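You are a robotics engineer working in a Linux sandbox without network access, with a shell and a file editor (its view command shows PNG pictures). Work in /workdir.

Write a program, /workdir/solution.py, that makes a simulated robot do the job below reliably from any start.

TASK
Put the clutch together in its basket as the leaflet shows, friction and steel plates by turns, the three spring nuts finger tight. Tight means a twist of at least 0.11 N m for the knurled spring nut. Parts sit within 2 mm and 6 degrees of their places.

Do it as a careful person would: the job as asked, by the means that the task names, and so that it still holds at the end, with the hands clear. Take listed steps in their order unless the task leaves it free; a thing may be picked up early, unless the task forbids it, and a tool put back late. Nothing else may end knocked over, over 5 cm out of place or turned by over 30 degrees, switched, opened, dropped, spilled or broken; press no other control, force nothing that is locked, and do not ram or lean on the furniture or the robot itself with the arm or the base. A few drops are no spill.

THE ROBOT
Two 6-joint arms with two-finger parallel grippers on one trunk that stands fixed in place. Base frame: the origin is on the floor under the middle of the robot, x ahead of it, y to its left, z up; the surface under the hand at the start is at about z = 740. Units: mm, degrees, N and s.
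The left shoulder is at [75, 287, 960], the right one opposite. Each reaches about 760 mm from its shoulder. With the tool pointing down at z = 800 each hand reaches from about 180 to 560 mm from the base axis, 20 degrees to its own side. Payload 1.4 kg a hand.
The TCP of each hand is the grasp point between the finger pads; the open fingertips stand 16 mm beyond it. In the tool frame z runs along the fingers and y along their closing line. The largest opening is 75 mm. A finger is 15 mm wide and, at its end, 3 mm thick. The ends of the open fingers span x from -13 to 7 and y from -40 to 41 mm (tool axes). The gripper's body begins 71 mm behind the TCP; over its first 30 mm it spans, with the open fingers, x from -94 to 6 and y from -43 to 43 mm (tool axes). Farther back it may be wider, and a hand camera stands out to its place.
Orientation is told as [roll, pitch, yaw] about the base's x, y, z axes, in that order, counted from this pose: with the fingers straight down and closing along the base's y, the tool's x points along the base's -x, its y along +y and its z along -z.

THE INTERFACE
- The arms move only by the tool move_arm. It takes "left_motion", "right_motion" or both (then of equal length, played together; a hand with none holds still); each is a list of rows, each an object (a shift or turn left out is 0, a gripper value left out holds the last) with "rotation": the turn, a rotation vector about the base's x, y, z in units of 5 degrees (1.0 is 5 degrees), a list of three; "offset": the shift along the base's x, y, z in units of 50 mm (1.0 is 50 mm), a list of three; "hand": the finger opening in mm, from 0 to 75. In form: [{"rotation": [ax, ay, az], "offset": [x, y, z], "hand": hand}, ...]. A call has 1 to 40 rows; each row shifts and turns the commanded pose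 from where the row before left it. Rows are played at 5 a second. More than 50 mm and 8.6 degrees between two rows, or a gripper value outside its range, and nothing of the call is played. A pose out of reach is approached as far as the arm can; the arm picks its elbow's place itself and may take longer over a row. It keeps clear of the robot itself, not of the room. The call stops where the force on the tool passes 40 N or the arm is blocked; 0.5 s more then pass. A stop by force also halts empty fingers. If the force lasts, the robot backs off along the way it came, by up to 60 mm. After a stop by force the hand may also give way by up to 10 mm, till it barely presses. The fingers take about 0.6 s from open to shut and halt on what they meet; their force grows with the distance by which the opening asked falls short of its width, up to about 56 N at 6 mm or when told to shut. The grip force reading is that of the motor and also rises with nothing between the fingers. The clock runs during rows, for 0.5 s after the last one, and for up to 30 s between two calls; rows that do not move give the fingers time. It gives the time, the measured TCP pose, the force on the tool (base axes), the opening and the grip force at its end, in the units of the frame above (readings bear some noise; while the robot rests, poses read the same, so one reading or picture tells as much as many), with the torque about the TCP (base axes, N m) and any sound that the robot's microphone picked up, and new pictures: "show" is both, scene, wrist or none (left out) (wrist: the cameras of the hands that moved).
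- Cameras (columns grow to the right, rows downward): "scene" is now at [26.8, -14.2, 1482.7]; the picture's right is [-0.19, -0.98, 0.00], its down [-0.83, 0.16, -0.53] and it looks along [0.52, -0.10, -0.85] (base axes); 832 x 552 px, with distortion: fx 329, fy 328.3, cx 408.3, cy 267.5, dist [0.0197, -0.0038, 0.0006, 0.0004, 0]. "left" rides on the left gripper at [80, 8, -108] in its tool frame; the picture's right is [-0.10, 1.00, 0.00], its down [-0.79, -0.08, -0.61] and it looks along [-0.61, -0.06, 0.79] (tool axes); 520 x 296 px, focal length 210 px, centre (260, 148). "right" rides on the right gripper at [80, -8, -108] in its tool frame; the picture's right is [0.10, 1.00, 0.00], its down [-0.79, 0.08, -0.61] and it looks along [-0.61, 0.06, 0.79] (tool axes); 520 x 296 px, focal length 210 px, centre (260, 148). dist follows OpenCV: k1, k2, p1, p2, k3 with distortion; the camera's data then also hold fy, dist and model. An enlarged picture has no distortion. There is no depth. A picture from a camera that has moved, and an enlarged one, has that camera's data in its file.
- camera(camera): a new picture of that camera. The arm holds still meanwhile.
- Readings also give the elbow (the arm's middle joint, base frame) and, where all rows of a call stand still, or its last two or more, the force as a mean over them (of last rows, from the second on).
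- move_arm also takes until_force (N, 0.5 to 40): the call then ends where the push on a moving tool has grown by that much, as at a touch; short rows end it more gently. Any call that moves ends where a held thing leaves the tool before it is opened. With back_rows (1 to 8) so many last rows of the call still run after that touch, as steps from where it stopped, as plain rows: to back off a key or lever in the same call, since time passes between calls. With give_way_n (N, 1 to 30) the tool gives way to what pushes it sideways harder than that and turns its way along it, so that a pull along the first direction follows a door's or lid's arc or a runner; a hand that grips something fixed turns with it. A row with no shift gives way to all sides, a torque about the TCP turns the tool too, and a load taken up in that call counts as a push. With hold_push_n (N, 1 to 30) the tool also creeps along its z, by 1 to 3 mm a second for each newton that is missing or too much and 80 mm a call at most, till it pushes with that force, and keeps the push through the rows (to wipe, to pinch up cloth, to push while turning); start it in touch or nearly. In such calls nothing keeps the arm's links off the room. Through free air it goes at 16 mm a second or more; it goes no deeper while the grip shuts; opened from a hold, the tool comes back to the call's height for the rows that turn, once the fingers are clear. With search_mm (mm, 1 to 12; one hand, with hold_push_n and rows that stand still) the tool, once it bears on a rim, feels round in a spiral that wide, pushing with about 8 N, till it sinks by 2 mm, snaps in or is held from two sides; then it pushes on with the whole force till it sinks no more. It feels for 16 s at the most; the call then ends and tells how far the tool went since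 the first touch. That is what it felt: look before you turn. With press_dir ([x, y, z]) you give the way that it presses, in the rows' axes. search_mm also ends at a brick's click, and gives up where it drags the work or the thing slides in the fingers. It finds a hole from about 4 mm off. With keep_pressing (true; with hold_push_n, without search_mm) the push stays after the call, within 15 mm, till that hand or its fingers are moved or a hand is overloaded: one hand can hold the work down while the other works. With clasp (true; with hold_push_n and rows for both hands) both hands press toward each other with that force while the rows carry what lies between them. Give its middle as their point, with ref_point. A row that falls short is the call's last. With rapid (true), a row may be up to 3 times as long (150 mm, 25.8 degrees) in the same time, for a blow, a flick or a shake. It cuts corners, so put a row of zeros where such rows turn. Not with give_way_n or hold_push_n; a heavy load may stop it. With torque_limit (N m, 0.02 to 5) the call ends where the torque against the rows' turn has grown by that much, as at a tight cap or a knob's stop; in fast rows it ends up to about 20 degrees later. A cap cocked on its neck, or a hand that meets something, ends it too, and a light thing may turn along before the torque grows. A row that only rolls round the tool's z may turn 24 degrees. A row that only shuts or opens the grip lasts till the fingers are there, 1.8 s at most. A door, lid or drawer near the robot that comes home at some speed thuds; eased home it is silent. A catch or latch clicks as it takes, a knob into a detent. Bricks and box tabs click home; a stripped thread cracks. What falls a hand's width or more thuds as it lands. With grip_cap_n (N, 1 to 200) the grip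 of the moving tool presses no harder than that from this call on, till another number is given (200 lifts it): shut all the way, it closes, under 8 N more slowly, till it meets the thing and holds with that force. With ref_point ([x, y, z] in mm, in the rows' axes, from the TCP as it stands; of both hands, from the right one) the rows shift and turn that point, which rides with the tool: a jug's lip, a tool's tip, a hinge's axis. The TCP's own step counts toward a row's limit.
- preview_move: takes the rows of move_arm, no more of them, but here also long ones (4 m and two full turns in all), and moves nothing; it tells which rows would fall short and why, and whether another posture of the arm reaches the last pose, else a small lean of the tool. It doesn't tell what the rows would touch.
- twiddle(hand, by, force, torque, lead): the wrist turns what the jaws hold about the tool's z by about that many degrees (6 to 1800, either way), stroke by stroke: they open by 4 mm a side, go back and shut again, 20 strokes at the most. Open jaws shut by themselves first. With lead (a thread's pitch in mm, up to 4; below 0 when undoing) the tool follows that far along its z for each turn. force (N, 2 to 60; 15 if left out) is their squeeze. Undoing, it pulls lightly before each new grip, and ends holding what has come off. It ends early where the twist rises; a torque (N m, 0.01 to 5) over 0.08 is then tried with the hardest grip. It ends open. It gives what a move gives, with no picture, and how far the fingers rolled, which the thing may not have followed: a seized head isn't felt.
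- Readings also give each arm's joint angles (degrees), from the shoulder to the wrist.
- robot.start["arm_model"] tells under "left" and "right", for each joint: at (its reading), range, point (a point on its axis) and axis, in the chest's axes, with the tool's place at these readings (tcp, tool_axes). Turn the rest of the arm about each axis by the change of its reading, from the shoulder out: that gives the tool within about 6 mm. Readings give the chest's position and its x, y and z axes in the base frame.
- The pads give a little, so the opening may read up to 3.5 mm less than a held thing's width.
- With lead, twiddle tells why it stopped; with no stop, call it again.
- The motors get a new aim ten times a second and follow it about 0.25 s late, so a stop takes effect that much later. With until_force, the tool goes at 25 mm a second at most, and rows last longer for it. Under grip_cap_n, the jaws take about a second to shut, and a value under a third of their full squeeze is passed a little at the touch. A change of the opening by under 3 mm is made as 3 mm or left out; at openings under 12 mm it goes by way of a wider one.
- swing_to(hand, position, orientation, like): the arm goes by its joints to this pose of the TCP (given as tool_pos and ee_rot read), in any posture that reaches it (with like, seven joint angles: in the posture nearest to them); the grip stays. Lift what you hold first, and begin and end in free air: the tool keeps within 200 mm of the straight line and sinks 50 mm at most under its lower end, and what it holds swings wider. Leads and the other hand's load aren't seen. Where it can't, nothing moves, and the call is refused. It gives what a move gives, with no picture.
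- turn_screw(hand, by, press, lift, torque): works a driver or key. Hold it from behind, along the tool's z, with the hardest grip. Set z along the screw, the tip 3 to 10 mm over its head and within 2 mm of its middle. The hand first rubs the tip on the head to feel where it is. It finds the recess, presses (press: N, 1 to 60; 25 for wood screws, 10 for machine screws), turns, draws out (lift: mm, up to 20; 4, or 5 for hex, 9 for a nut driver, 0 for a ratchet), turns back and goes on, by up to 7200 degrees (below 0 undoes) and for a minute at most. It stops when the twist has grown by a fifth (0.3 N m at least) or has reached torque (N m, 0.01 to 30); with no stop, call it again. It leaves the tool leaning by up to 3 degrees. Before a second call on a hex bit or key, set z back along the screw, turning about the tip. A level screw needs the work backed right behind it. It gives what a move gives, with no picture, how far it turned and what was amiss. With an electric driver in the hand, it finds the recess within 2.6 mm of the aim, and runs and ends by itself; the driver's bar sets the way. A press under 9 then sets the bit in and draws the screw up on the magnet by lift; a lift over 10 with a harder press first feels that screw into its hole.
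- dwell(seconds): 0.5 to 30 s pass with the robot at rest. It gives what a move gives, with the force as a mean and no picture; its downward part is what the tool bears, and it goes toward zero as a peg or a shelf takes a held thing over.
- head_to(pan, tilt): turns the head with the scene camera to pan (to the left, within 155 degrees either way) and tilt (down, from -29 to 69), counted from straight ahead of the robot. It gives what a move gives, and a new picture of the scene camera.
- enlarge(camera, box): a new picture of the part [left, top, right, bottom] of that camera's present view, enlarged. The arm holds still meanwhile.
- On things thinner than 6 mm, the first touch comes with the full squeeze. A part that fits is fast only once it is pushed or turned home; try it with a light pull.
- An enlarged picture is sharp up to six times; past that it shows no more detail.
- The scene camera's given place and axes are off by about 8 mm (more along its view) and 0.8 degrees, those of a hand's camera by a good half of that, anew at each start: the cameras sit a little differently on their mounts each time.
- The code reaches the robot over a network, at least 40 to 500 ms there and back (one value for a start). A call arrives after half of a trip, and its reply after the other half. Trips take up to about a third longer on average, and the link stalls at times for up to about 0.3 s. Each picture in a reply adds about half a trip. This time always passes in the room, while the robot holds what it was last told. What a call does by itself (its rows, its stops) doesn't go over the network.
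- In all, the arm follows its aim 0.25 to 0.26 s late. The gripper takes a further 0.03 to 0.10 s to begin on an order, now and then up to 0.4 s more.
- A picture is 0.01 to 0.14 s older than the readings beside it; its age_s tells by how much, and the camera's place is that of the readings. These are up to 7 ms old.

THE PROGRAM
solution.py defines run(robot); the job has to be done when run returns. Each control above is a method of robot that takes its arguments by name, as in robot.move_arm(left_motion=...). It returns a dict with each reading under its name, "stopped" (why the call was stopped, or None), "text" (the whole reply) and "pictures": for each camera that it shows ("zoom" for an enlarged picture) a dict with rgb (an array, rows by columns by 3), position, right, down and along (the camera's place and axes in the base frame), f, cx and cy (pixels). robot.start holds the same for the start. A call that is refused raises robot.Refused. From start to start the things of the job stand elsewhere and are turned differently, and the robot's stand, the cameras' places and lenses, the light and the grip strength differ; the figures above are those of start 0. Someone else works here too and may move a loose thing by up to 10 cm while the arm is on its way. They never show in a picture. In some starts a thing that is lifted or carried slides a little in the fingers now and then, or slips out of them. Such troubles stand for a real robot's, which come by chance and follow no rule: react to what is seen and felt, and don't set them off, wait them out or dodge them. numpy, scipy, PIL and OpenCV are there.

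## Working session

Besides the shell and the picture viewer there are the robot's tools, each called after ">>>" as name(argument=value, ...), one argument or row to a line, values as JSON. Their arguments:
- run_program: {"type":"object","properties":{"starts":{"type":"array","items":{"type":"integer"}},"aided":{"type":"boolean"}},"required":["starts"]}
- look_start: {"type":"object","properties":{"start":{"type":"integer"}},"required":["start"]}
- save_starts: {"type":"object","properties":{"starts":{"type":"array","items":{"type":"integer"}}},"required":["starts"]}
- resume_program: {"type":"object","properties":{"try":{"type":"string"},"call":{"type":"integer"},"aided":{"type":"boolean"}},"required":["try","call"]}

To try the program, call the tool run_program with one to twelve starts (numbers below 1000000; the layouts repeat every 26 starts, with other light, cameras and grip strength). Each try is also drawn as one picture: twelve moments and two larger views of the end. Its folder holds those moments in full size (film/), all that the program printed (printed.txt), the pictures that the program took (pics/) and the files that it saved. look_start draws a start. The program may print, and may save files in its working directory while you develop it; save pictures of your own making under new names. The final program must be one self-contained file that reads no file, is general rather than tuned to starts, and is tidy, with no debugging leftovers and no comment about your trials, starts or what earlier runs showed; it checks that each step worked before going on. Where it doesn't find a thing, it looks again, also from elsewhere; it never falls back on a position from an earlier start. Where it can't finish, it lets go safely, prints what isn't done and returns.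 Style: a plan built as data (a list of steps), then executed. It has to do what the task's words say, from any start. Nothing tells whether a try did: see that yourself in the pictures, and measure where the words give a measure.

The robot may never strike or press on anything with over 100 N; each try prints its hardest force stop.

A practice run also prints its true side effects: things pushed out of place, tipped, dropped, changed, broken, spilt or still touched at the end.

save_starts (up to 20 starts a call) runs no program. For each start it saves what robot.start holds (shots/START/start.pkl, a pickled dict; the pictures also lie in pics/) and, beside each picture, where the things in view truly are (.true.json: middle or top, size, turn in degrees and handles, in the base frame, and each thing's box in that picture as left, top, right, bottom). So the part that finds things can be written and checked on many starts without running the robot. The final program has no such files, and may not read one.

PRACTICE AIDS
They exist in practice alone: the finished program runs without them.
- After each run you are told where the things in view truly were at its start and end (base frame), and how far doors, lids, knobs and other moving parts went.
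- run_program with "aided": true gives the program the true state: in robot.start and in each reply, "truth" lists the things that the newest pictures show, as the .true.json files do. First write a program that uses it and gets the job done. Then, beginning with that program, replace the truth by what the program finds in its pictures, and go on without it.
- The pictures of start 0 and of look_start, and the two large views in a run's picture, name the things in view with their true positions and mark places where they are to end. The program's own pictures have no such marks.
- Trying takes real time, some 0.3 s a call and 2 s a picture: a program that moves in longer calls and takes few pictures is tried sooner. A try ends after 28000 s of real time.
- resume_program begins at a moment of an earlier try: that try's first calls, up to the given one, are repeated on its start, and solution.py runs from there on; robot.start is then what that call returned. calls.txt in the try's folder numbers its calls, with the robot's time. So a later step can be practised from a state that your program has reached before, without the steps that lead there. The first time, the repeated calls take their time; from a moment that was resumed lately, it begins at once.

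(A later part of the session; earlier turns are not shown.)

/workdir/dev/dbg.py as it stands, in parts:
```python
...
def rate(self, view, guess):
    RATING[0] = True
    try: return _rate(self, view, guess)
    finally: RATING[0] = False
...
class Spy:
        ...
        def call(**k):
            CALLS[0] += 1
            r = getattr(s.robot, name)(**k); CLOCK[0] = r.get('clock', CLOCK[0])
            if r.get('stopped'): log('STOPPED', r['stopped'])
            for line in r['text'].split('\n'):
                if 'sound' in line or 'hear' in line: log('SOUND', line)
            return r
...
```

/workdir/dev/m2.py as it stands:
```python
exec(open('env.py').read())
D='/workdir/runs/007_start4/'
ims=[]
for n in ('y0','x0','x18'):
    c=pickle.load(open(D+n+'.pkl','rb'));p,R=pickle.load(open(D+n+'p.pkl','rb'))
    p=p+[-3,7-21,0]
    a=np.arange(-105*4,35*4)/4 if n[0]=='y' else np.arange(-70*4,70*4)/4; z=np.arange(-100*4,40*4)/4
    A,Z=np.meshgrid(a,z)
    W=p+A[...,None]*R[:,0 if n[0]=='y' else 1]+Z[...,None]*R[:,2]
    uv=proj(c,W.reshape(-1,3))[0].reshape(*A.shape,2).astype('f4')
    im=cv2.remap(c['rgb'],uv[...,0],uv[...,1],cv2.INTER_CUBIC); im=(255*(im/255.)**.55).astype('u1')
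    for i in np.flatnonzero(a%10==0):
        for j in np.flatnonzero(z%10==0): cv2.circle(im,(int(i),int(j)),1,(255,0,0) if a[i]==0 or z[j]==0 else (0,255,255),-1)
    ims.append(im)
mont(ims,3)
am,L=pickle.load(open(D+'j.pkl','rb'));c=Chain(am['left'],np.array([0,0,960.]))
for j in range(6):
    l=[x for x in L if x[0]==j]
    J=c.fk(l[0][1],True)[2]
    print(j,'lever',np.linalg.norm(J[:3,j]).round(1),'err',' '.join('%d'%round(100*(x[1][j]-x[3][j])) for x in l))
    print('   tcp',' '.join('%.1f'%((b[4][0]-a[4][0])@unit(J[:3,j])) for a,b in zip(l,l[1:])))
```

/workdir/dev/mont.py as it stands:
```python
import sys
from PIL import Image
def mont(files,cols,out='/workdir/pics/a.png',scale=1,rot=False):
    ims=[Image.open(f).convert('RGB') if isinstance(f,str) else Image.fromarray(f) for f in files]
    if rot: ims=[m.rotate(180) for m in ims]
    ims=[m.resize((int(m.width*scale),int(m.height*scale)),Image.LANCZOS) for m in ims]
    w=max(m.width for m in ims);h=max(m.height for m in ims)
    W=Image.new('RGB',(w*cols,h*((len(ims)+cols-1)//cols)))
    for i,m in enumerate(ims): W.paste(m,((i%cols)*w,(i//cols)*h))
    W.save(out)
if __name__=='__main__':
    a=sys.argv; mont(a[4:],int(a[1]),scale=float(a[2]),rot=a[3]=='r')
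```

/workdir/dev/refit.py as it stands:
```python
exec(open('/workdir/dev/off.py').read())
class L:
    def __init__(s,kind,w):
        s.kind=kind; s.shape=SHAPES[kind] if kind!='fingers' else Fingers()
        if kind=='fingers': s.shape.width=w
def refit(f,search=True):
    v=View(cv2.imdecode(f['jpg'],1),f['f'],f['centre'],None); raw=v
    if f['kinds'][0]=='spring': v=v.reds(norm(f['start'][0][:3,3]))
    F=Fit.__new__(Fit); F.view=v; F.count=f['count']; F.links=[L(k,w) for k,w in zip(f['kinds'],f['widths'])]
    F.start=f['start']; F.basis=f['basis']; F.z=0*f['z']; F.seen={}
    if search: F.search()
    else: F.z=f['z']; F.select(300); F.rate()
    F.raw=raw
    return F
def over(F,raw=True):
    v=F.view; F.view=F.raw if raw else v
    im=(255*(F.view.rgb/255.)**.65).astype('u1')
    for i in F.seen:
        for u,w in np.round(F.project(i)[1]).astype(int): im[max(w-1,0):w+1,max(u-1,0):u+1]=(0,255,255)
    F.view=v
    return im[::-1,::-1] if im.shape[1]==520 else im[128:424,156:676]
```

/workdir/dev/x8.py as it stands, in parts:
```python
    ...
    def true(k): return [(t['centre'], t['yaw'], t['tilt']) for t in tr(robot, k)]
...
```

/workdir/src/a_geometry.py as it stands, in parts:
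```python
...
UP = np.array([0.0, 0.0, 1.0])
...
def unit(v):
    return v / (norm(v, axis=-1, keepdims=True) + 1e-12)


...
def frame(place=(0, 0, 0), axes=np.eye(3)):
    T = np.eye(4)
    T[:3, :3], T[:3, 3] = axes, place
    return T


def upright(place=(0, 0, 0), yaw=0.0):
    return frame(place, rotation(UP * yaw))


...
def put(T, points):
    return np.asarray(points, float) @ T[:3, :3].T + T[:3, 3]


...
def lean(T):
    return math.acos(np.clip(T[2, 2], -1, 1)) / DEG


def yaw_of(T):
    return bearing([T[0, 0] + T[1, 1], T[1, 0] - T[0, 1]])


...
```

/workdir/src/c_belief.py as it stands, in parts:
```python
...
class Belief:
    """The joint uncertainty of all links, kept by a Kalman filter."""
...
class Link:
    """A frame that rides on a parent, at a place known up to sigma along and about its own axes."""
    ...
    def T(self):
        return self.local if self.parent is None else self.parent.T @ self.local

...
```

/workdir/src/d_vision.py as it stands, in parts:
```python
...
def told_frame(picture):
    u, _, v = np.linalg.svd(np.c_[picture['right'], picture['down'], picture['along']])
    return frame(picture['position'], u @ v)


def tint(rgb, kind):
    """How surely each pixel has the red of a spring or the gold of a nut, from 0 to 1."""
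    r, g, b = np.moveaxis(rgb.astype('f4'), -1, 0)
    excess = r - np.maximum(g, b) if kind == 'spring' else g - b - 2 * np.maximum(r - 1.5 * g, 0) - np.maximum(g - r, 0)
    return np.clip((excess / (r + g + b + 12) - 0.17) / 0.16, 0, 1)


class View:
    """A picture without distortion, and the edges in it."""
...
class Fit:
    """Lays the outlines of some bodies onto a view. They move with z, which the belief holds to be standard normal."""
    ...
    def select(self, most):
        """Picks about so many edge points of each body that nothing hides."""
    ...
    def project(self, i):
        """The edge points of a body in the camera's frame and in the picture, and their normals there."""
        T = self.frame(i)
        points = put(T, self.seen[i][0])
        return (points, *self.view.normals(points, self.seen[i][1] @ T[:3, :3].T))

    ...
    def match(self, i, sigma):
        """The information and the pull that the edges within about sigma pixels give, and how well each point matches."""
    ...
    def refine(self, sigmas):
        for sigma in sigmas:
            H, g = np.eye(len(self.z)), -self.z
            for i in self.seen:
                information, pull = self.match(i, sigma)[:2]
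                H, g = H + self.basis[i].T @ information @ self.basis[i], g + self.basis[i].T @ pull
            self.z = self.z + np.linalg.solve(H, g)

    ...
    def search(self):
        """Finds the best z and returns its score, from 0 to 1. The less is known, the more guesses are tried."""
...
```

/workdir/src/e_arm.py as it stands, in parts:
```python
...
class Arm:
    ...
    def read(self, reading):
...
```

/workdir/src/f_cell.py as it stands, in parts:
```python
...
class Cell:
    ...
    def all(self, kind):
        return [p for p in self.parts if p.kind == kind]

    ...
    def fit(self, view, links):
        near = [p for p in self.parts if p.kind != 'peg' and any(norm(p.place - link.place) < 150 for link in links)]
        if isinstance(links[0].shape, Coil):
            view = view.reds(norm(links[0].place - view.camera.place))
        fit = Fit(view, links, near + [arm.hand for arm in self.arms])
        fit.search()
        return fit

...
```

```bash
cd /workdir && awk '/===== put on spring 1/,/===== screw on nut 1/' runs/025_start2/log.txt | cut -c1-150 | grep -E "=====|take |worked|!!|LIES|inspect|grip \(0" | tail -n +10
```

```text
   519 c338   worked False [-1.2 -0.1  3.3  0.2  0.3  0. ] in hand [-3.2 -0.6  5.4  0.7  5.7 -1.3]
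   520 c339   !! set_in Mishap the spring does not go in
   542 c359  take Move(1.3 spring(465.2 69.0 750.5 | 0.0 lean 0.0) right tilt 41 open 27 gc 0.6)
   567 c384   grip (0,) 14.3 54.9
   568 c386  take -> True
   601 c408   worked True [-6.5 -3.5 -3.7 -0.3  0.5 -0.1] in hand [-5.   0.5  9.9 -0.5  7.9  1.2]
   622 c414   worked True [ 0.4 -1.6  0.2 -2.9  1.8  0.6] in hand [-5.3  0.5 11.   0.2 10.8 -0.1]
   626 c417  inspect right put on spring 1 (598.4 3.9 819.6 | -13.5 lean 3.6)
   626 c419  inspect -> spring(599.0 2.7 806.9 | 0.5 lean 0.3)
   626 c419  LIES [ 1.1 -2.1 -2.5  0.   0.2  0. ] 0.85
   626 c419  ===== put on spring 2
   626 c419  take Move(1.0 spring(466.9 -146.4 750.1 | -0.0 lean 0.0) left tilt 28 open 27 gc 0.0)
   643 c429   grip (0,) 13.9 55.3
   645 c431  take -> True
   678 c445   worked False [ 0.9 -0.6  4.1  0.  -0.2  0.1] in hand [-0.8 -0.1  0.3 -1.   4.5  1.2]
   710 c461   worked False [ 0.8 -1.4  3.6 -0.4 -0.6 -0. ] in hand [-0.7  0.1  0.3 -1.1  6.4  2. ]
   740 c472   worked False [ 1.1 -0.5  5.8 -0.5 -0.7 -0.3] in hand [-0.7 -0.   0.2 -0.6  6.8  2.3]
   741 c473   !! set_in Mishap the spring does not go in
   762 c492  take Move(0.7 spring(497.2 99.3 750.5 | -0.0 lean 0.0) left tilt 28 open 27 gc 0.0)
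   777 c504   grip (0,) 14.1 55.4
   778 c506  take -> True
   801 c528   worked True [-1.8  0.8 -0.1  1.1  1.6 -0.3] in hand [-2.5 -0.4 -0.2  1.3  1.2  1.1]
   808 c530   worked True [ 0.3 -0.6 -4.6 -0.4 -3.4 -0.6] in hand [-2.6  0.   0.8 -0.4 -1.7  2.5]
   812 c533  inspect left put on spring 2 (564.0 24.8 814.9 | -30.7 lean 3.5)
   812 c535  inspect -> spring(562.9 25.8 810.9 | -0.1 lean 6.5)
   812 c535  LIES [-0.9  0.7  2.1 -4.  -4.7  0. ] 0.84
   812 c535  ===== put on spring 3
   812 c535  take Move(0.6 spring(495.9 -172.8 750.4 | -0.0 lean 0.0) right tilt 28 open 27 gc 0.0)
   829 c548   grip (0,) 14.1 55.0
   830 c550  take -> True
   856 c575   worked True [-0.4  1.  -1.4  0.  -0.1 -0. ] in hand [-1.4  0.2  1.4 -2.  -4.9  2.6]
   863 c577   worked True [ 0.9  1.9 -5.7  0.4 -0.5  0. ] in hand [-1.8  0.3  1.7 -2.1 -5.4  2.7]
   867 c580  inspect right put on spring 3 (564.7 -12.0 813.5 | 30.4 lean 0.8)
   867 c582  inspect -> spring(563.0 -14.7 812.1 | 0.3 lean 4.9)
   867 c582  LIES [-1.1 -0.8  3.1  3.6 -3.2 -0. ] 0.79
   867 c582  take Move(0.7 spring(563.0 -14.7 812.1 | 0.3 lean 4.9) right tilt 28 open 27 gc 0.0)
   885 c606   grip (0,) 14.1 55.1
   886 c608  take -> True
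   886 c608   !! set_in Mishap the right hand cannot reach where it is to go
   906 c623  take Move(1.0 spring(411.0 61.6 750.2 | -0.0 lean 0.0) left tilt 28 open 27 gc 0.0)
   918 c632   grip (0,) 14.1 54.8
   919 c634  take -> True
   934 c644   worked True [-0.9  1.  -2.2  0.   0.6 -1. ] in hand [-1.7 -0.1  3.4  1.1 -1.7  0.5]
   941 c646   worked True [ 0.4 -0.  -7.1  0.2  0.5 -0.2] in hand [-1.7 -0.1  3.3  1.1 -1.3  0.7]
   945 c649  inspect left put on spring 3 (564.2 -14.7 812.1 | -28.4 lean 0.3)
   945 c651  inspect -> spring(563.8 -13.7 809.1 | 1.7 lean 2.4)
   945 c651  LIES [-0.5  1.   0.3 -1.8 -1.3 -0. ] 0.92
   945 c651  ===== screw on nut 1
```

```bash
cd /workdir && awk '/===== screw on nut 1/,/===== screw on nut 2/' runs/025_start2/log.txt | cut -c1-130 | grep -vE " fit |STOCK" | head -90
```

```text
   945 c651  ===== screw on nut 1
   945 c651  take Move(0.8 nut(321.6 -206.4 741.2 | 0.0 lean 0.0) left tilt 35 open 30 gc 0.2)
   954 c657   aligned fingers [ 1.   0.  -1.1  0.2  0.1 -0.1]
   960 c666   aligned fingers [-0.3 -0.  -0.  -0.3  0.  -0.4]
   961 c667   grip (0,) 16.8 55.0
   962 c669  take -> True
   962 c669  set_in left grip [. .]
   973 c680   aligned nut [ 0.5  0.1 -0.4  0.3  0.1  0. ]
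   973 c680   feel [-0.5 -0.  -5.3 -0.3 -0.1 -0. ] (1.2, 2.2, 0.0)
   980 c682   worked True [ 0.5 -0.1  0.  -0.1  0.2  1.4] in hand [-0.3 -0.   0.6 -0.1  0.9 -0.3]
   980 c682  start_thread left
   982 c683  let_go left hub(575.2 5.1 786.6 | 0.2 lean 0.5)
   984 c685   grip (22.3,) 22.7 0.0
   986 c686  inspect left screw on nut 1 (597.7 5.0 834.7 | 0.0 lean 0.0)
   986 c688   best of 4 nut 0.58 (597.1 5.7 835.0 | 0.2 lean 0.5) 0.3s
   986 c688  inspect -> nut(597.1 5.7 835.0 | 0.2 lean 0.4)
   986 c688  LIES [-0.1  0.3  5.9  0.4  0.7  0. ] 0.58
   986 c688  run
  1000 c702   aligned fingers [ 0.8 -0.9  0.3  0.1 -0.3  0.1]
  1005 c709   aligned fingers [ 0.6  0.3 -0.4  0.5 -0.1  0.1]
  1033 c716   rise 4.79 [-0.   0.3  4.8  0.3  0.3 -0. ]
  1061 c723   rise 3.81 [ 0.   0.3  3.8  0.3  0.4 -0. ]
  1090 c731   rise 2.87 [ 0.1  0.2  2.9  0.2  0.4 -0. ]
  1117 c738   rise 2.03 [ 0.1  0.2  2.   0.2  0.4 -0. ]
  1146 c746   rise 0.98 [ 0.2  0.2  1.   0.1  0.4 -0. ]
  1174 c754   rise 0.02 [ 0.2  0.2  0.   0.1  0.4 -0. ]
  1176 c755   twist 0.027 [-0.03, -0.04, 0.1] 25.0
  1177 c756   twist 0.064 [0.01, -0.03, 0.12] 25.0
  1179 c757   twist 0.050 [0.0, -0.05, 0.06] 25.0
  1180 c758   twist 0.034 [-0.06, -0.12, 0.05] 25.0
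  1183 c759   firm_stroke [0.03 0.06 0.05 0.03]
  1184 c760    grip (0, 50.0) 16.6 55.1
  1185 c761    twist 0.112 [-0.05, 0.14, 0.15] 16.6
  1187 c762    twist 0.082 [0.06, 0.16, 0.1] 16.6
  1188 c763    twist 0.030 [-0.17, -0.11, 0.11] 16.6
  1190 c764    twist 0.029 [-0.03, 0.01, 0.11] 16.6
  1192 c766    grip (25.0,) 25.4 0.0
  1194 c767   firm_stroke -> False
  1194 c768   rise -0.03 [ 0.3  0.2 -0.   0.   0.4 -0. ]
  1196 c770   firm_stroke [0.03 0.06 0.05 0.03]
  1197 c771    grip (0, 50.0) 16.6 54.9
  1198 c772    twist 0.101 [0.02, 0.1, 0.09] 16.6
  1200 c773    twist 0.050 [0.01, 0.02, 0.11] 16.6
  1201 c774    twist 0.044 [0.14, 0.19, 0.1] 16.6
  1202 c775    twist 0.089 [-0.06, -0.21, 0.11] 16.6
  1204 c777    grip (25.0,) 24.6 0.1
  1209 c781   firm_stroke -> False
  1209 c782   rise -0.21 [ 0.3  0.1 -0.2 -0.   0.4 -0. ]
  1209 c782   firm_stroke [0.03 0.06 0.05 0.03]
  1210 c783    grip (0, 50.0) 16.8 54.8
  1212 c784    twist 0.123 [-0.05, -0.09, 0.12] 16.8
  1213 c785    twist 0.102 [-0.09, 0.06, 0.12] 16.8
  1215 c786    twist 0.100 [0.01, -0.21, 0.21] 16.8
  1216 c787    twist 0.166 [-0.01, -0.05, 0.24] 16.8
  1218 c789    grip (25.0,) 24.8 0.0
  1220 c790   firm_stroke -> False
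  1220 c791   rise -0.36 [ 0.4  0.1 -0.4 -0.   0.4 -0. ]
  1220 c791   firm_stroke [0.03 0.06 0.05 0.03]
  1222 c792    grip (0, 50.0) 16.8 55.4
  1223 c793    twist 0.222 [0.08, 0.11, 0.25] 16.4
  1225 c795    grip (25.0,) 25.4 0.1
  1230 c800   firm_stroke -> True
  1230 c801   rise -0.41 [ 0.4  0.1 -0.4  0.   0.4  0. ]
  1232 c804   firm_stroke [0.03 0.06 0.05 0.03]
  1233 c805    grip (0, 50.0) 16.8 54.4
  1235 c806    twist 0.144 [0.04, 0.07, 0.2] 16.4
  1236 c807    twist 0.337 [0.12, 0.17, 0.42] 16.6
  1238 c809    grip (25.0,) 24.6 0.0
  1240 c810   firm_stroke -> True
  1240 c811   rise -0.43 [ 0.5  0.1 -0.4  0.   0.4  0. ]
  1242 c812  ===== screw on nut 2
```

```bash
cd /workdir && ls runs/025_start2/pics | wc -l; ls runs/025_start2/pics | sed -n '300,306p'; head -60 dev/sp3.py; grep -n "enlarge" runs/025_start2/calls.txt | sed -n '128,134p'
```

```text
688
334_zoom.png
336_zoom.json
336_zoom.png
339_zoom.json
339_zoom.png
342_zoom.json
342_zoom.png
exec(open('/workdir/dev/refit.py').read())
ims=[]
for n in (0,1,3,4,5,8):
    S=[f for f in pickle.load(open(f'/workdir/runs/018_start{n}/fits.pkl','rb')) if f['kinds'][0]=='spring']
    R=[refit(f) for f in S]
    print(n,' '.join('%.2f/%.1f'%(r.score,norm(r.z)) for r in R))
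    ims+=[over(r) for r in R[:1]+R[3:4]+R[-1:]]
mont(ims,3,scale=.8)
296:296 419.3 s enlarge
298:298 426.1 s enlarge
300:300 433.0 s enlarge
303:303 435.1 s enlarge
305:305 441.9 s enlarge
307:307 448.9 s enlarge
309:309 455.7 s enlarge
```

```bash
cd /workdir && cat > dev/pic.py <<'E'
"""pic.py run cols scale call... : montage of the raw pictures that were taken at these calls (rotated unless from the scene camera)"""
import sys,glob,json
sys.path.insert(0,'/workdir/dev')
from mont import mont
from PIL import Image
import numpy as np
run,cols,scale=sys.argv[1],int(sys.argv[2]),float(sys.argv[3])
calls=[l.split() for l in open(f'/workdir/runs/{run}/calls.txt')]
files=sorted(glob.glob(f'/workdir/runs/{run}/pics/*_zoom.png'),key=lambda f:int(f.split('/')[-1].split('_')[0]))
enl=[int(c[0]) for c in calls if c[3]=='enlarge']
ims=[]
for c in sys.argv[4:]:
    k=max(i for i,e in enumerate(enl) if e<=int(c))
    im=np.array(Image.open(files[k]).convert('RGB')); im=(255*(im/255.)**.7).astype('u1')
    j=json.load(open(files[k][:-3]+'json'))
    ims.append(im if im.shape[0]/im.shape[1]>.62 else im[::-1,::-1])
mont(ims,cols,scale=scale)
E
python dev/pic.py 025_start2 3 1.0 251 256 268 272 274 290 315 386 419; ls runs/025_start2/pics/*zoom.png | wc -l; grep -c enlarge runs/025_start2/calls.txt; cat runs/025_start2/pics/336_zoom.json
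```

```text
341
341
{"position": [467.3, 79.2, 863.3], "right": [0.5813, 0.8063, 0.1091], "down": [-0.0709, -0.0834, 0.994], "along": [0.8106, -0.5855, 0.0086], "f": 293.8, "cx": 344.8, "cy": 207.4, "age_s": 0.045}
```

View /workdir/pics/a.png

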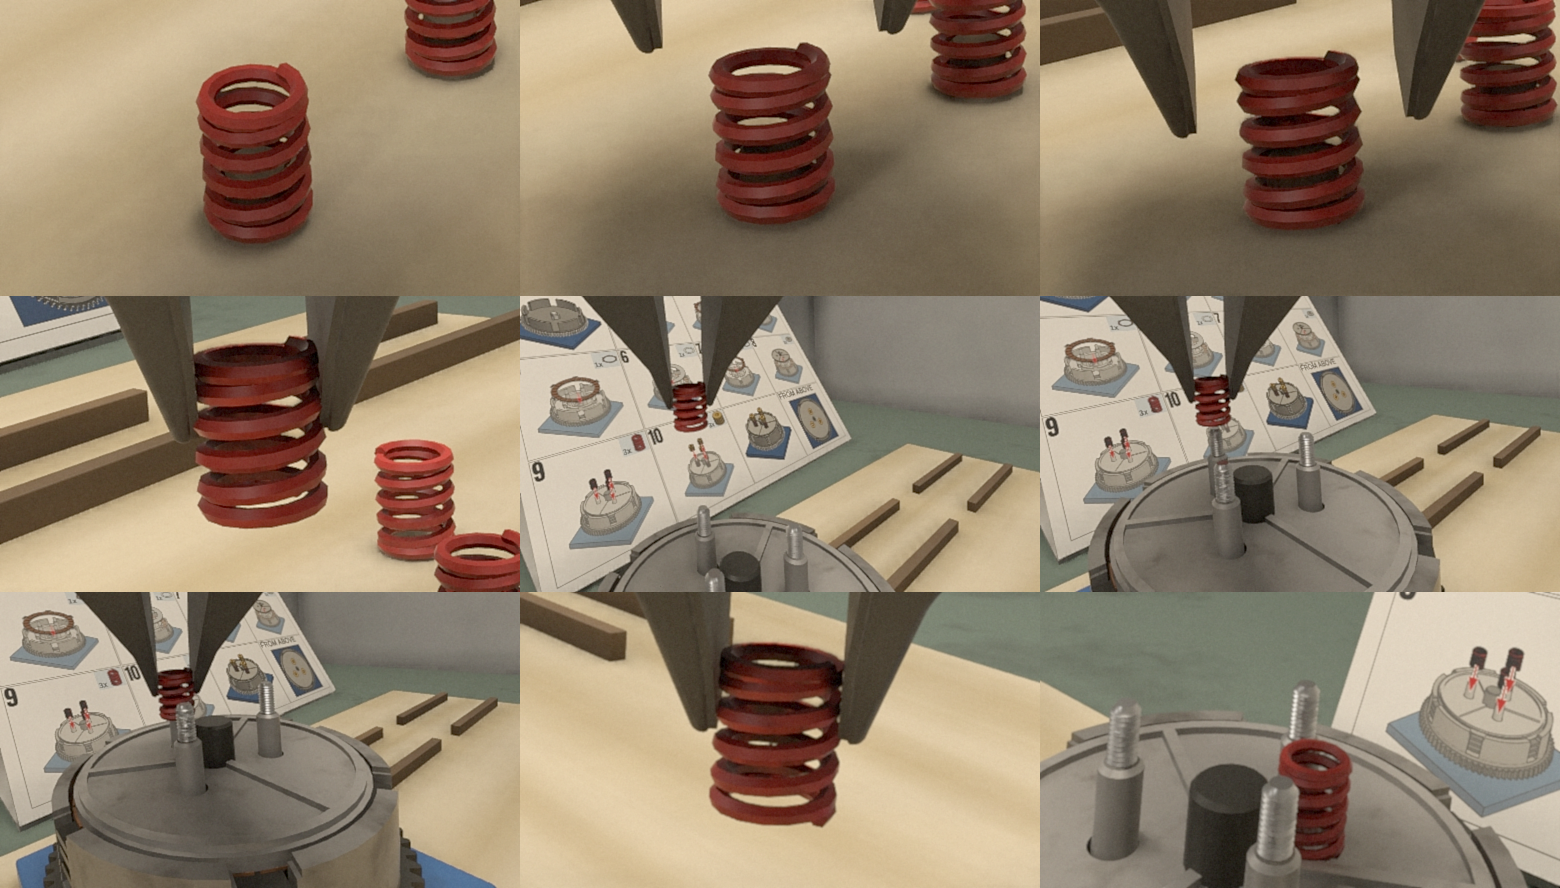

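```bash
cd /workdir && cat dev/sp.py dev/sp2.py | head -70; grep -n -i "spring\|helix" dev/src_old/b_*.py dev/m2.py dev/shape.py dev/base.py | head -20; python - <<'E'
import sys,glob
from PIL import Image
import numpy as np
sys.argv=['x','025_start2','2','1','272','386','251','268']
exec(open('dev/pic.py').read().replace("mont(ims,cols,scale=scale)","mont([i[20:260,150:370] for i in ims],4,scale=2.2)"))
E
```

```text
exec(open('/workdir/dev/off.py').read())
ims=[]
for n in (0,1,3,4,5,8):
    F=pickle.load(open(f'/workdir/runs/018_start{n}/fits.pkl','rb'))
    S=[f for f in F if f['kinds'][0]=='spring']
    print(n,len(S),[ (round(f['score'],2), int(f['f'][0])) for f in S])
    S=[f for f in S if cv2.imdecode(f['jpg'],1).shape[1]==520]
    for f in S[:1]+S[2:3]:
        im=cv2.imdecode(f['jpg'],1)[::-1,::-1]; ims.append((255*(im/255.)**.7).astype('u1'))
mont(ims,3,scale=1)
exec(open('/workdir/dev/off.py').read())
ims=[]
def red(im,ppm):
    k=min(1,3/ppm)
    c=cv2.GaussianBlur(im.astype('f4'),(0,0),0.7)
    r=np.clip(((c[...,0]-c[...,1:].max(2))/(c.sum(2)+12)-0.2)/0.14,0,1)
    n=int(2.8*ppm)*2+1
    r=cv2.morphologyEx(r,cv2.MORPH_CLOSE,cv2.getStructuringElement(cv2.MORPH_ELLIPSE,(n,n)))
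    return r
for n in (0,1,3,4,5,8):
    F=pickle.load(open(f'/workdir/runs/018_start{n}/fits.pkl','rb'))
    S=[f for f in F if f['kinds'][0]=='spring']
    for f in S[:1]+S[3:4]+S[-1:]:
        im=cv2.imdecode(f['jpg'],1); r=red(im,f['f'][0]/f['start'][0][2,3])
        o=(255*(im/255.)**.7); o[...,2]=o[...,2]*(1-r)+255*r
        o=o.astype('u1'); o=o[::-1,::-1] if im.shape[1]==520 else o[128:424,156:676]
        ims.append(o)
mont(ims,3,scale=.8)
dev/src_old/b_shapes.py:125:    """A spring, of which only the silhouette is fitted."""
dev/src_old/b_shapes.py:220:    'spring': Coil([Round(7.5, 0, 20), Round(5.3, 0, 20, cut=True)]),
dev/src_old/b_shapes.py:233:    'spring': Kind(0.05, 15, ((90, 0), (76, 0), (69, 0)), 1.0, 1.5, 0.0),
dev/shape.py:127: spring=dict(ro=7.5, ri=5.3, top=20), nut=dict(ro=9, ri=3.5, top=13))
```

View /workdir/pics/a.png

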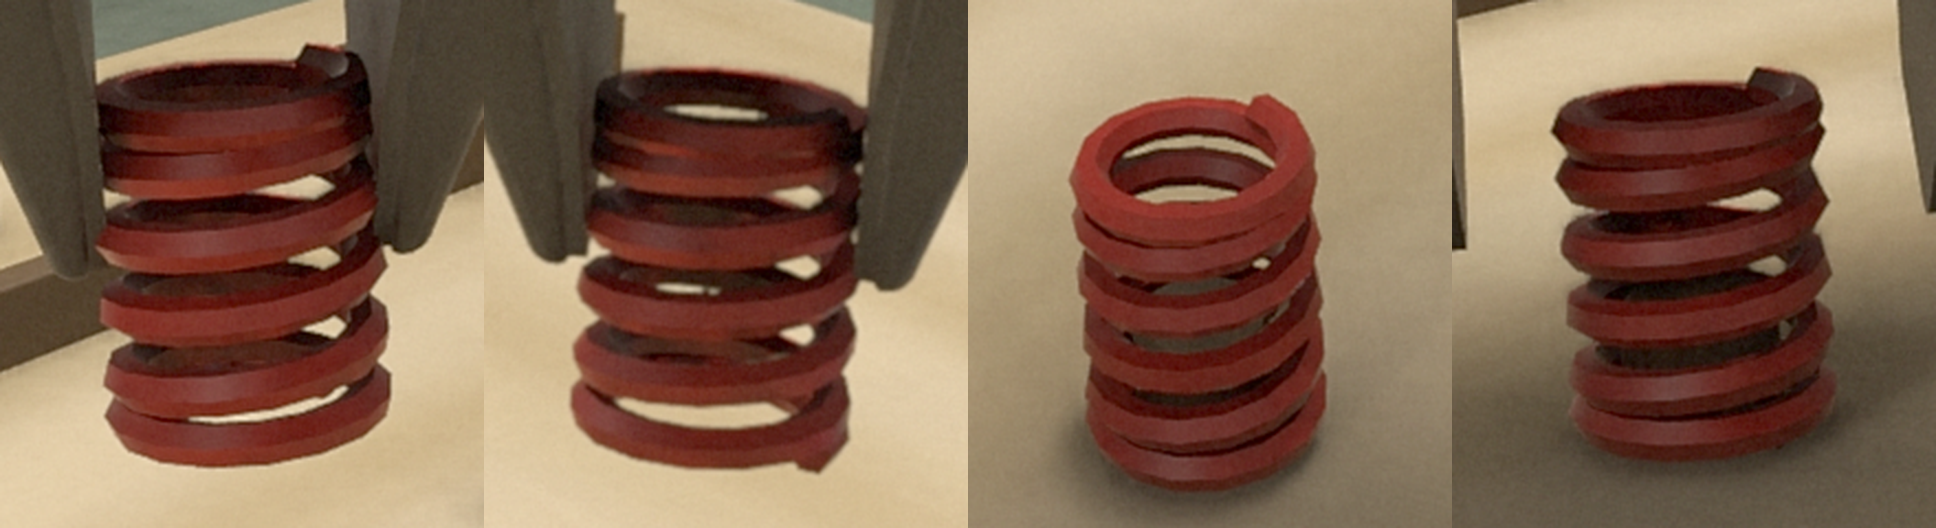

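```bash
cd /workdir && grep -o '"name": "clutch spring"[^}]*' shots/0/pics/000_scene.true.json | head -2; python - <<'E'
import json
for t in json.load(open('/workdir/shots/0/pics/000_scene.true.json'))['things']:
    if 'spring' in t['name']: print(t); 
E
cat > dev/hx.py <<'E'
exec(open('/workdir/dev/off.py').read())
from PIL import Image
class Helix(Shape):
    def __init__(s,R=6.3,w=1.15,turns=6,a=1.0,za=1.0,z0=1.2,H=20):
        s.R,s.w,s.knots=R,w,((0,a,turns-a,turns),(z0,z0+za,H-z0-za,H-z0)); s.turns=turns; s.height=H
    def rise(s,t): return np.interp(t,*s.knots)
    def outline(s,eye):
        t=np.linspace(0,s.turns,1200)
        c=np.c_[s.R*np.cos(2*np.pi*t),s.R*np.sin(2*np.pi*t),s.rise(t)]
        along=unit(np.gradient(c,axis=0)); v=unit(eye-c); n=unit(np.cross(along,v))
        P,A=[],[]
        for side in (-1,1):
            p=c+side*s.w*n
            d=np.cumsum(norm(np.cross(np.gradient(p,axis=0),v),axis=1))
            k=np.flatnonzero(np.diff(d//0.6))
            P.append(p[k]);A.append(along[k])
        P,A=np.vstack(P),np.vstack(A)
        x,y,z=np.moveaxis(P[:,None]+unit(eye-P)[:,None]*np.arange(0,24,0.6)[:,None],-1,0)
        t=(np.arctan2(y,x)/(2*np.pi)%1)[...,None]+np.arange(int(np.ceil(s.turns)))
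        dz=np.where(t<=s.turns,np.abs(z[...,None]-s.rise(t)),9).min(-1)
        free=(np.hypot(np.hypot(x,y)-s.R,dz)>0.9*s.w).all(1)
        return P[free],A[free],0*P[free]
def load(run,c):
    calls=[l.split() for l in open(f'/workdir/runs/{run}/calls.txt')]
    files=sorted(glob.glob(f'/workdir/runs/{run}/pics/*_zoom.png'),key=lambda f:int(f.split('/')[-1].split('_')[0]))
    enl=[int(c[0]) for c in calls if c[3]=='enlarge']
    k=max(i for i,e in enumerate(enl) if e<=int(c))
    j=json.load(open(files[k][:-3]+'json')); j['rgb']=np.array(Image.open(files[k]).convert('RGB')); return j
def setup(j,shape,T,sigma):
    b=Belief(); cam=Link(b,None,told_frame(j),np.zeros(6)); l=Link(b,None,T,sigma,shape)
    return View(j['rgb'],np.array([j['f'],j['f']]),np.array([j['cx'],j['cy']])-.5,cam),l
def rough(j):
    r=(tint(j['rgb'],'spring')>.4).astype('u1'); r=cv2.morphologyEx(r,cv2.MORPH_CLOSE,np.ones((9,9)))
    n,lab,st,ce=cv2.connectedComponentsWithStats(r); k=1+np.argmin(norm(ce[1:]-[260,148],axis=1)+1000*(st[1:,4]<1500))
    m=lab==k; w=np.percentile(m.sum(1)[m.any(1)],80); d=j['f']*14.3/w
    p=put(told_frame(j),np.r_[(ce[k]-[j['cx'],j['cy']])/j['f'],1]*d)
    return p-UP*10
def over(fit,scale=2):
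    im=cv2.resize((255*(fit.view.rgb/255.)**.65).astype('u1'),None,fx=scale,fy=scale,interpolation=cv2.INTER_CUBIC)
    uv=fit.project(0)[1]
    for u,v in np.round((uv+.5)*scale-.5).astype(int): im[max(v,0):v+2,max(u,0):u+2]=(0,255,255)
    c=(uv.mean(0)*scale).astype(int); im=np.pad(im,((300,300),(300,300),(0,0)))
    return im[c[1]+300-120*scale:c[1]+300+120*scale,c[0]+300-100*scale:c[0]+300+100*scale][::-1,::-1]
E
cat > dev/hx1.py <<'E'
exec(open('/workdir/dev/hx.py').read())
ims=[];out=[]
for c in (272,386,251,268,256,361,431,550):
    j=load('025_start2',c); p=rough(j); res=[]
    for yaw in range(0,360,45):
        v,l=setup(j,Helix(),upright(p,yaw),[4,4,4,3,3,20]); f=Fit(v,[l]); f.search(); res.append((f.score,yaw,f))
    s,yaw,f=max(res,key=lambda r:r[0]); T=f.view.camera.T@f.frame(0); print(c,np.round([r[0] for r in res],2),yaw_of(T),lean(T),f.frame(0)[:3,3]); ims.append(over(f)); out.append((c,T))
mont(ims,4); pickle.dump(out,open('/workdir/dev/hx.pkl','wb'))
E
python dev/hx1.py
```

```text
"name": "clutch spring", "centre": [420.0, -109.0, 759.0], "size": [15.0, 15.0, 20.0], "yaw": 171.0, "tilt": 0, "foot_top_z": [749.0, 769.0], "box": [412, 282, 418, 291]
"name": "clutch spring", "centre": [441.0, -174.0, 759.0], "size": [15.0, 15.0, 20.0], "yaw": -63.0, "tilt": 0, "foot_top_z": [749.0, 769.0], "box": [436, 271, 441, 279]
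{'name': 'clutch spring', 'centre': [420.0, -109.0, 759.0], 'size': [15.0, 15.0, 20.0], 'yaw': 171.0, 'tilt': 0, 'foot_top_z': [749.0, 769.0], 'box': [412, 282, 418, 291]}
{'name': 'clutch spring', 'centre': [441.0, -174.0, 759.0], 'size': [15.0, 15.0, 20.0], 'yaw': -63.0, 'tilt': 0, 'foot_top_z': [749.0, 769.0], 'box': [436, 271, 441, 279]}
{'name': 'clutch spring', 'centre': [489.0, -236.0, 759.0], 'size': [15.0, 15.0, 20.0], 'yaw': -149.0, 'tilt': 0, 'foot_top_z': [749.0, 769.0], 'box': [454, 251, 460, 259]}
{'name': 'knurled spring nut', 'centre': [352.0, -96.0, 755.0], 'size': [18.0, 18.0, 13.0], 'yaw': 162.0, 'tilt': 0, 'foot_top_z': [749.0, 762.0], 'box': [412, 308, 420, 317]}
{'name': 'knurled spring nut', 'centre': [360.0, -204.0, 755.0], 'size': [18.0, 18.0, 13.0], 'yaw': -100.0, 'tilt': 0, 'foot_top_z': [749.0, 762.0], 'box': [455, 296, 463, 305]}
{'name': 'knurled spring nut', 'centre': [335.0, -296.0, 755.0], 'size': [18.0, 18.0, 13.0], 'yaw': -109.0, 'tilt': 0, 'foot_top_z': [749.0, 762.0], 'box': [493, 299, 502, 308]}
272 [0.37 0.32 0.29 0.33 0.35 0.49 0.48 0.45] -97.94891592067701 3.4516041559450175 [  0.25 -25.7  138.83]
386 [0.45 0.35 0.29 0.32 0.26 0.44 0.46 0.47] -58.861032408100456 5.436286287247672 [ -0.84 -26.3  145.9 ]
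251 [0.45 0.34 0.41 0.43 0.44 0.54 0.55 0.54] -92.67290996343566 3.2538445381992176 [ -2.81 -80.83 173.55]
268 [0.34 0.35 0.31 0.27 0.38 0.44 0.45 0.42] -88.22805564206723 2.499795720861178 [  0.51 -27.08 134.34]
256 [0.37 0.37 0.36 0.37 0.42 0.44 0.45 0.44] -108.82090652691777 1.0638154588541315 [  0.33 -37.71 140.57]
361 [0.43 0.35 0.35 0.35 0.38 0.42 0.51 0.5 ] -76.56880652553261 5.805443403486689 [  1.66 -78.27 186.18]
431 [0.37 0.31 0.29 0.34 0.43 0.44 0.43 0.43] -97.60412964706971 3.01938550823465 [  0.72 -22.23 139.79]
550 [0.42 0.45 0.45 0.34 0.3  0.29 0.33 0.41] 34.834031925478534 4.381016080702586 [ -1.21 -23.73 148.18]
```

View /workdir/pics/a.png

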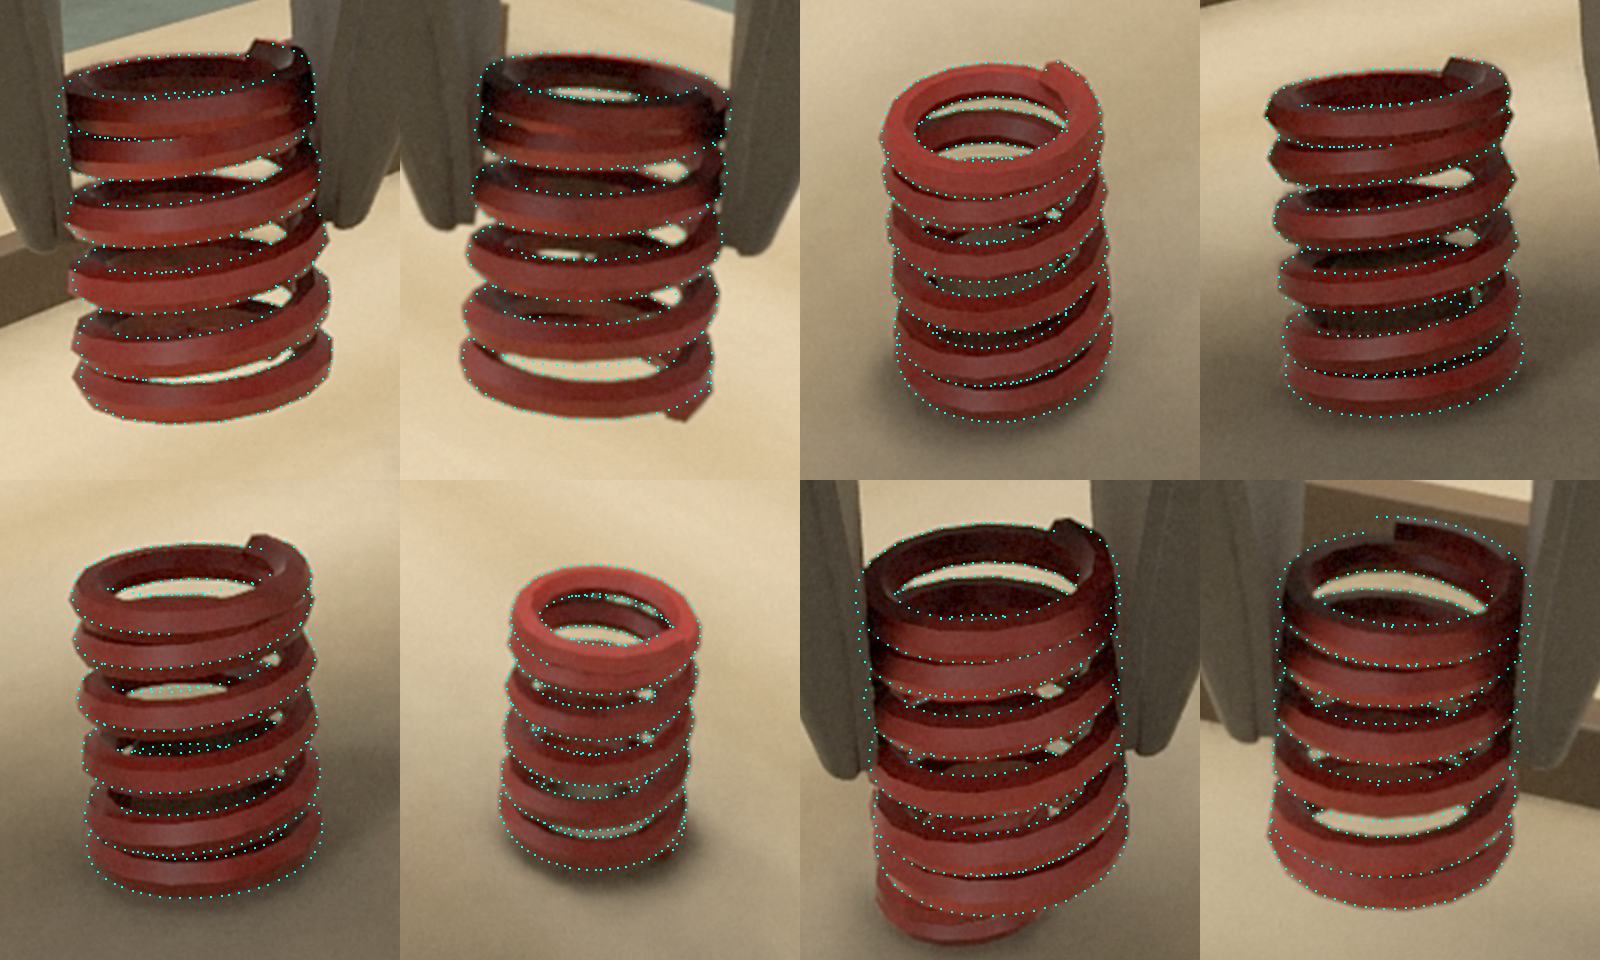

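```bash
cd /workdir && cat > dev/hx2.py <<'E'
exec(open('/workdir/dev/hx.py').read())
from scipy.optimize import minimize
D=[(c,load('025_start2',c),T) for c,T in pickle.load(open('/workdir/dev/hx.pkl','rb')) if c!=431]
def fits(x):
    sh=Helix(x[0],x[1],6,x[2],x[3],x[4]); out=[]
    for c,j,T in D:
        v,l=setup(j,sh,T,[4,4,4,3,3,20]); f=Fit(v,[l])
        f.select(400); f.refine((3,2.5,2)); f.select(400); f.refine((2,1.5,1.2)); f.rate(); out.append(f)
    return out
def cost(x): return -np.mean([f.match(0,1.3)[2].mean() for f in fits(x)])
x=np.array([6.25,1.15,0.8,1.0,0.8])
for it in range(2):
    r=minimize(cost,x,method='Nelder-Mead',options=dict(maxfev=150,initial_simplex=np.vstack([x,x+np.diag([.1,.08,.15,.4,.4])])))
    x=r.x; print(x,r.fun); F=fits(x); D=[(c,j,f.view.camera.T@f.frame(0)) for (c,j,_),f in zip(D,F)]
for (c,j,T),f in zip(D,F): print(c,round(f.score,2),yaw_of(T),lean(T),f.frame(0)[:3,3])
mont([over(f) for f in F],4); pickle.dump([(c,T) for c,j,T in D],open('/workdir/dev/hx2.pkl','wb'))
E
time python dev/hx2.py
```

```text
[6.33 1.17 0.92 0.68 1.53] -0.5833031275885229
[6.31 1.16 0.96 0.94 1.29] -0.5964295578918338
272 0.51 -91.21771900790264 2.7018178760467353 [  0.43 -25.4  136.47]
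386 0.5 -67.72595249625122 5.602980094697624 [ -0.75 -26.27 145.11]
251 0.59 -94.24881786680542 2.9823878990713575 [ -2.8  -80.56 172.87]
268 0.49 -95.14682570471113 2.328307841229916 [  0.51 -27.02 133.66]
256 0.54 -99.84522219607328 3.321106986324878 [  0.38 -37.76 142.  ]
361 0.53 -75.91368535760385 5.765059598656876 [  1.68 -77.94 185.18]
550 0.47 22.7720886664785 3.954933381157889 [ -1.22 -23.79 147.48]
real	0m33.054s
user	0m32.141s
sys	0m0.851s
```

View /workdir/pics/a.png

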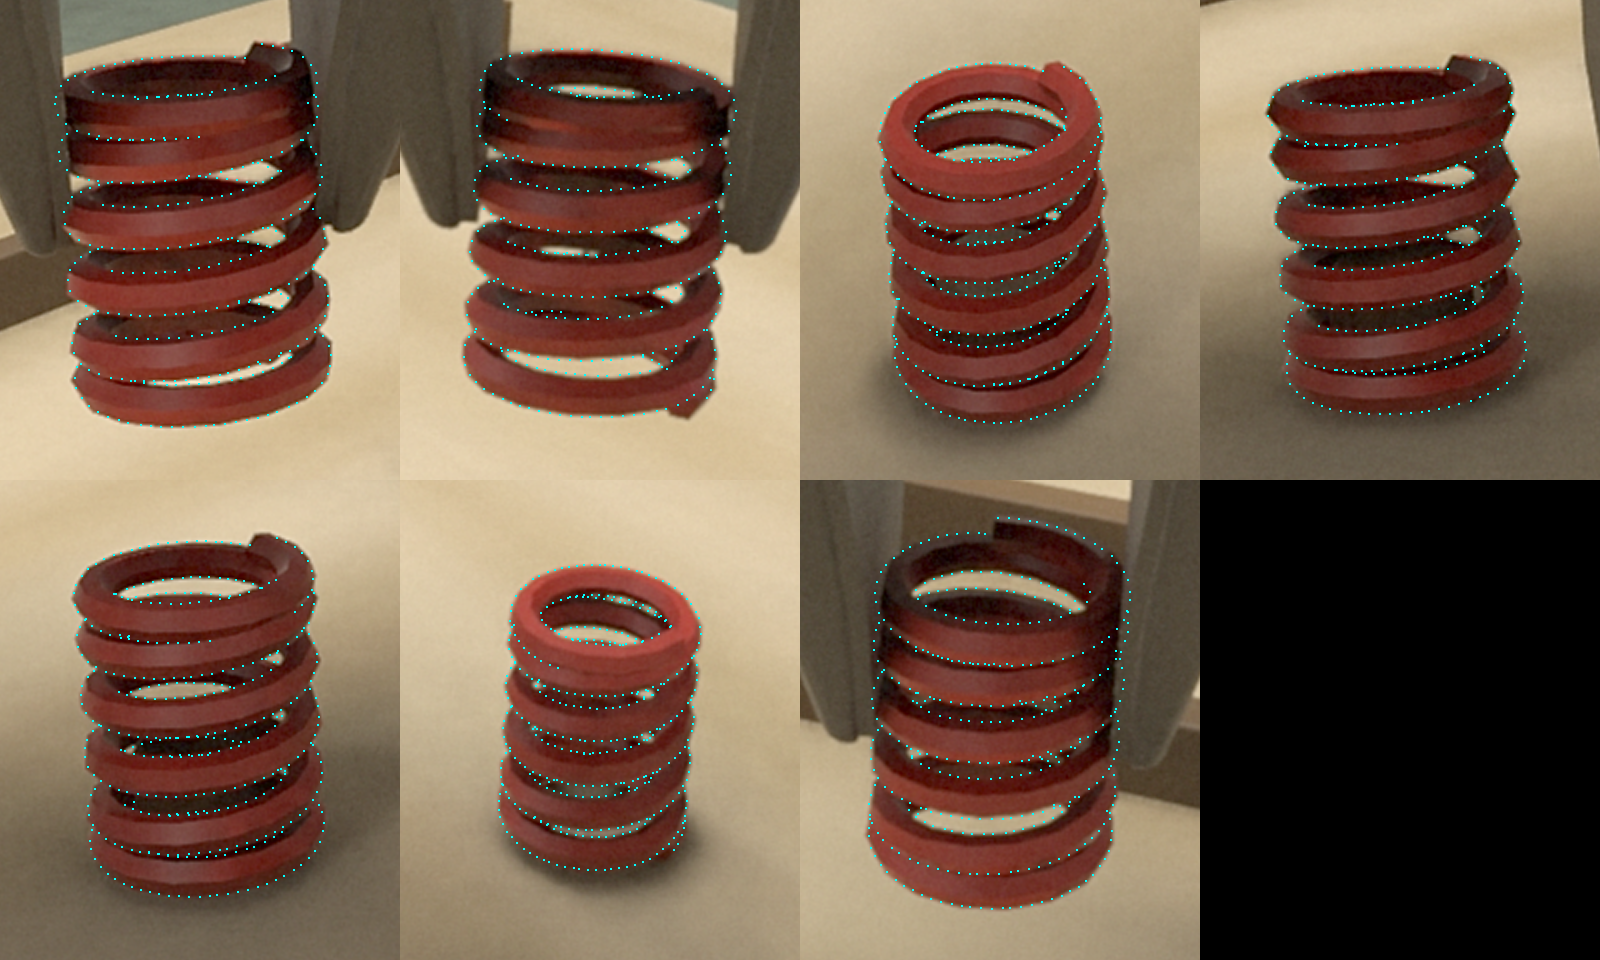

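```bash
cd /workdir && cat > dev/hx3.py <<'E'
exec(open('/workdir/dev/hx.py').read())
ims=[]
for c,box in ((251,(185,50,325,250)),(256,(180,35,330,235)),(361,None)):
    im=load('025_start2',c)['rgb'][::-1,::-1].astype('f4')
    box=box or (190,50,330,250)
    im=cv2.resize(im[box[1]:box[3],box[0]:box[2]],None,fx=4.4,fy=4.4,interpolation=cv2.INTER_CUBIC)
    g=np.clip(im[...,0]/150,0,1)**.8*255
    ims.append(np.dstack([g,np.clip(im[...,1]*2.2,0,255),np.clip(im[...,2]*2.2,0,255)]).astype('u1'))
mont(ims,3)
E
python dev/hx3.py
```

```text
(no output)
```

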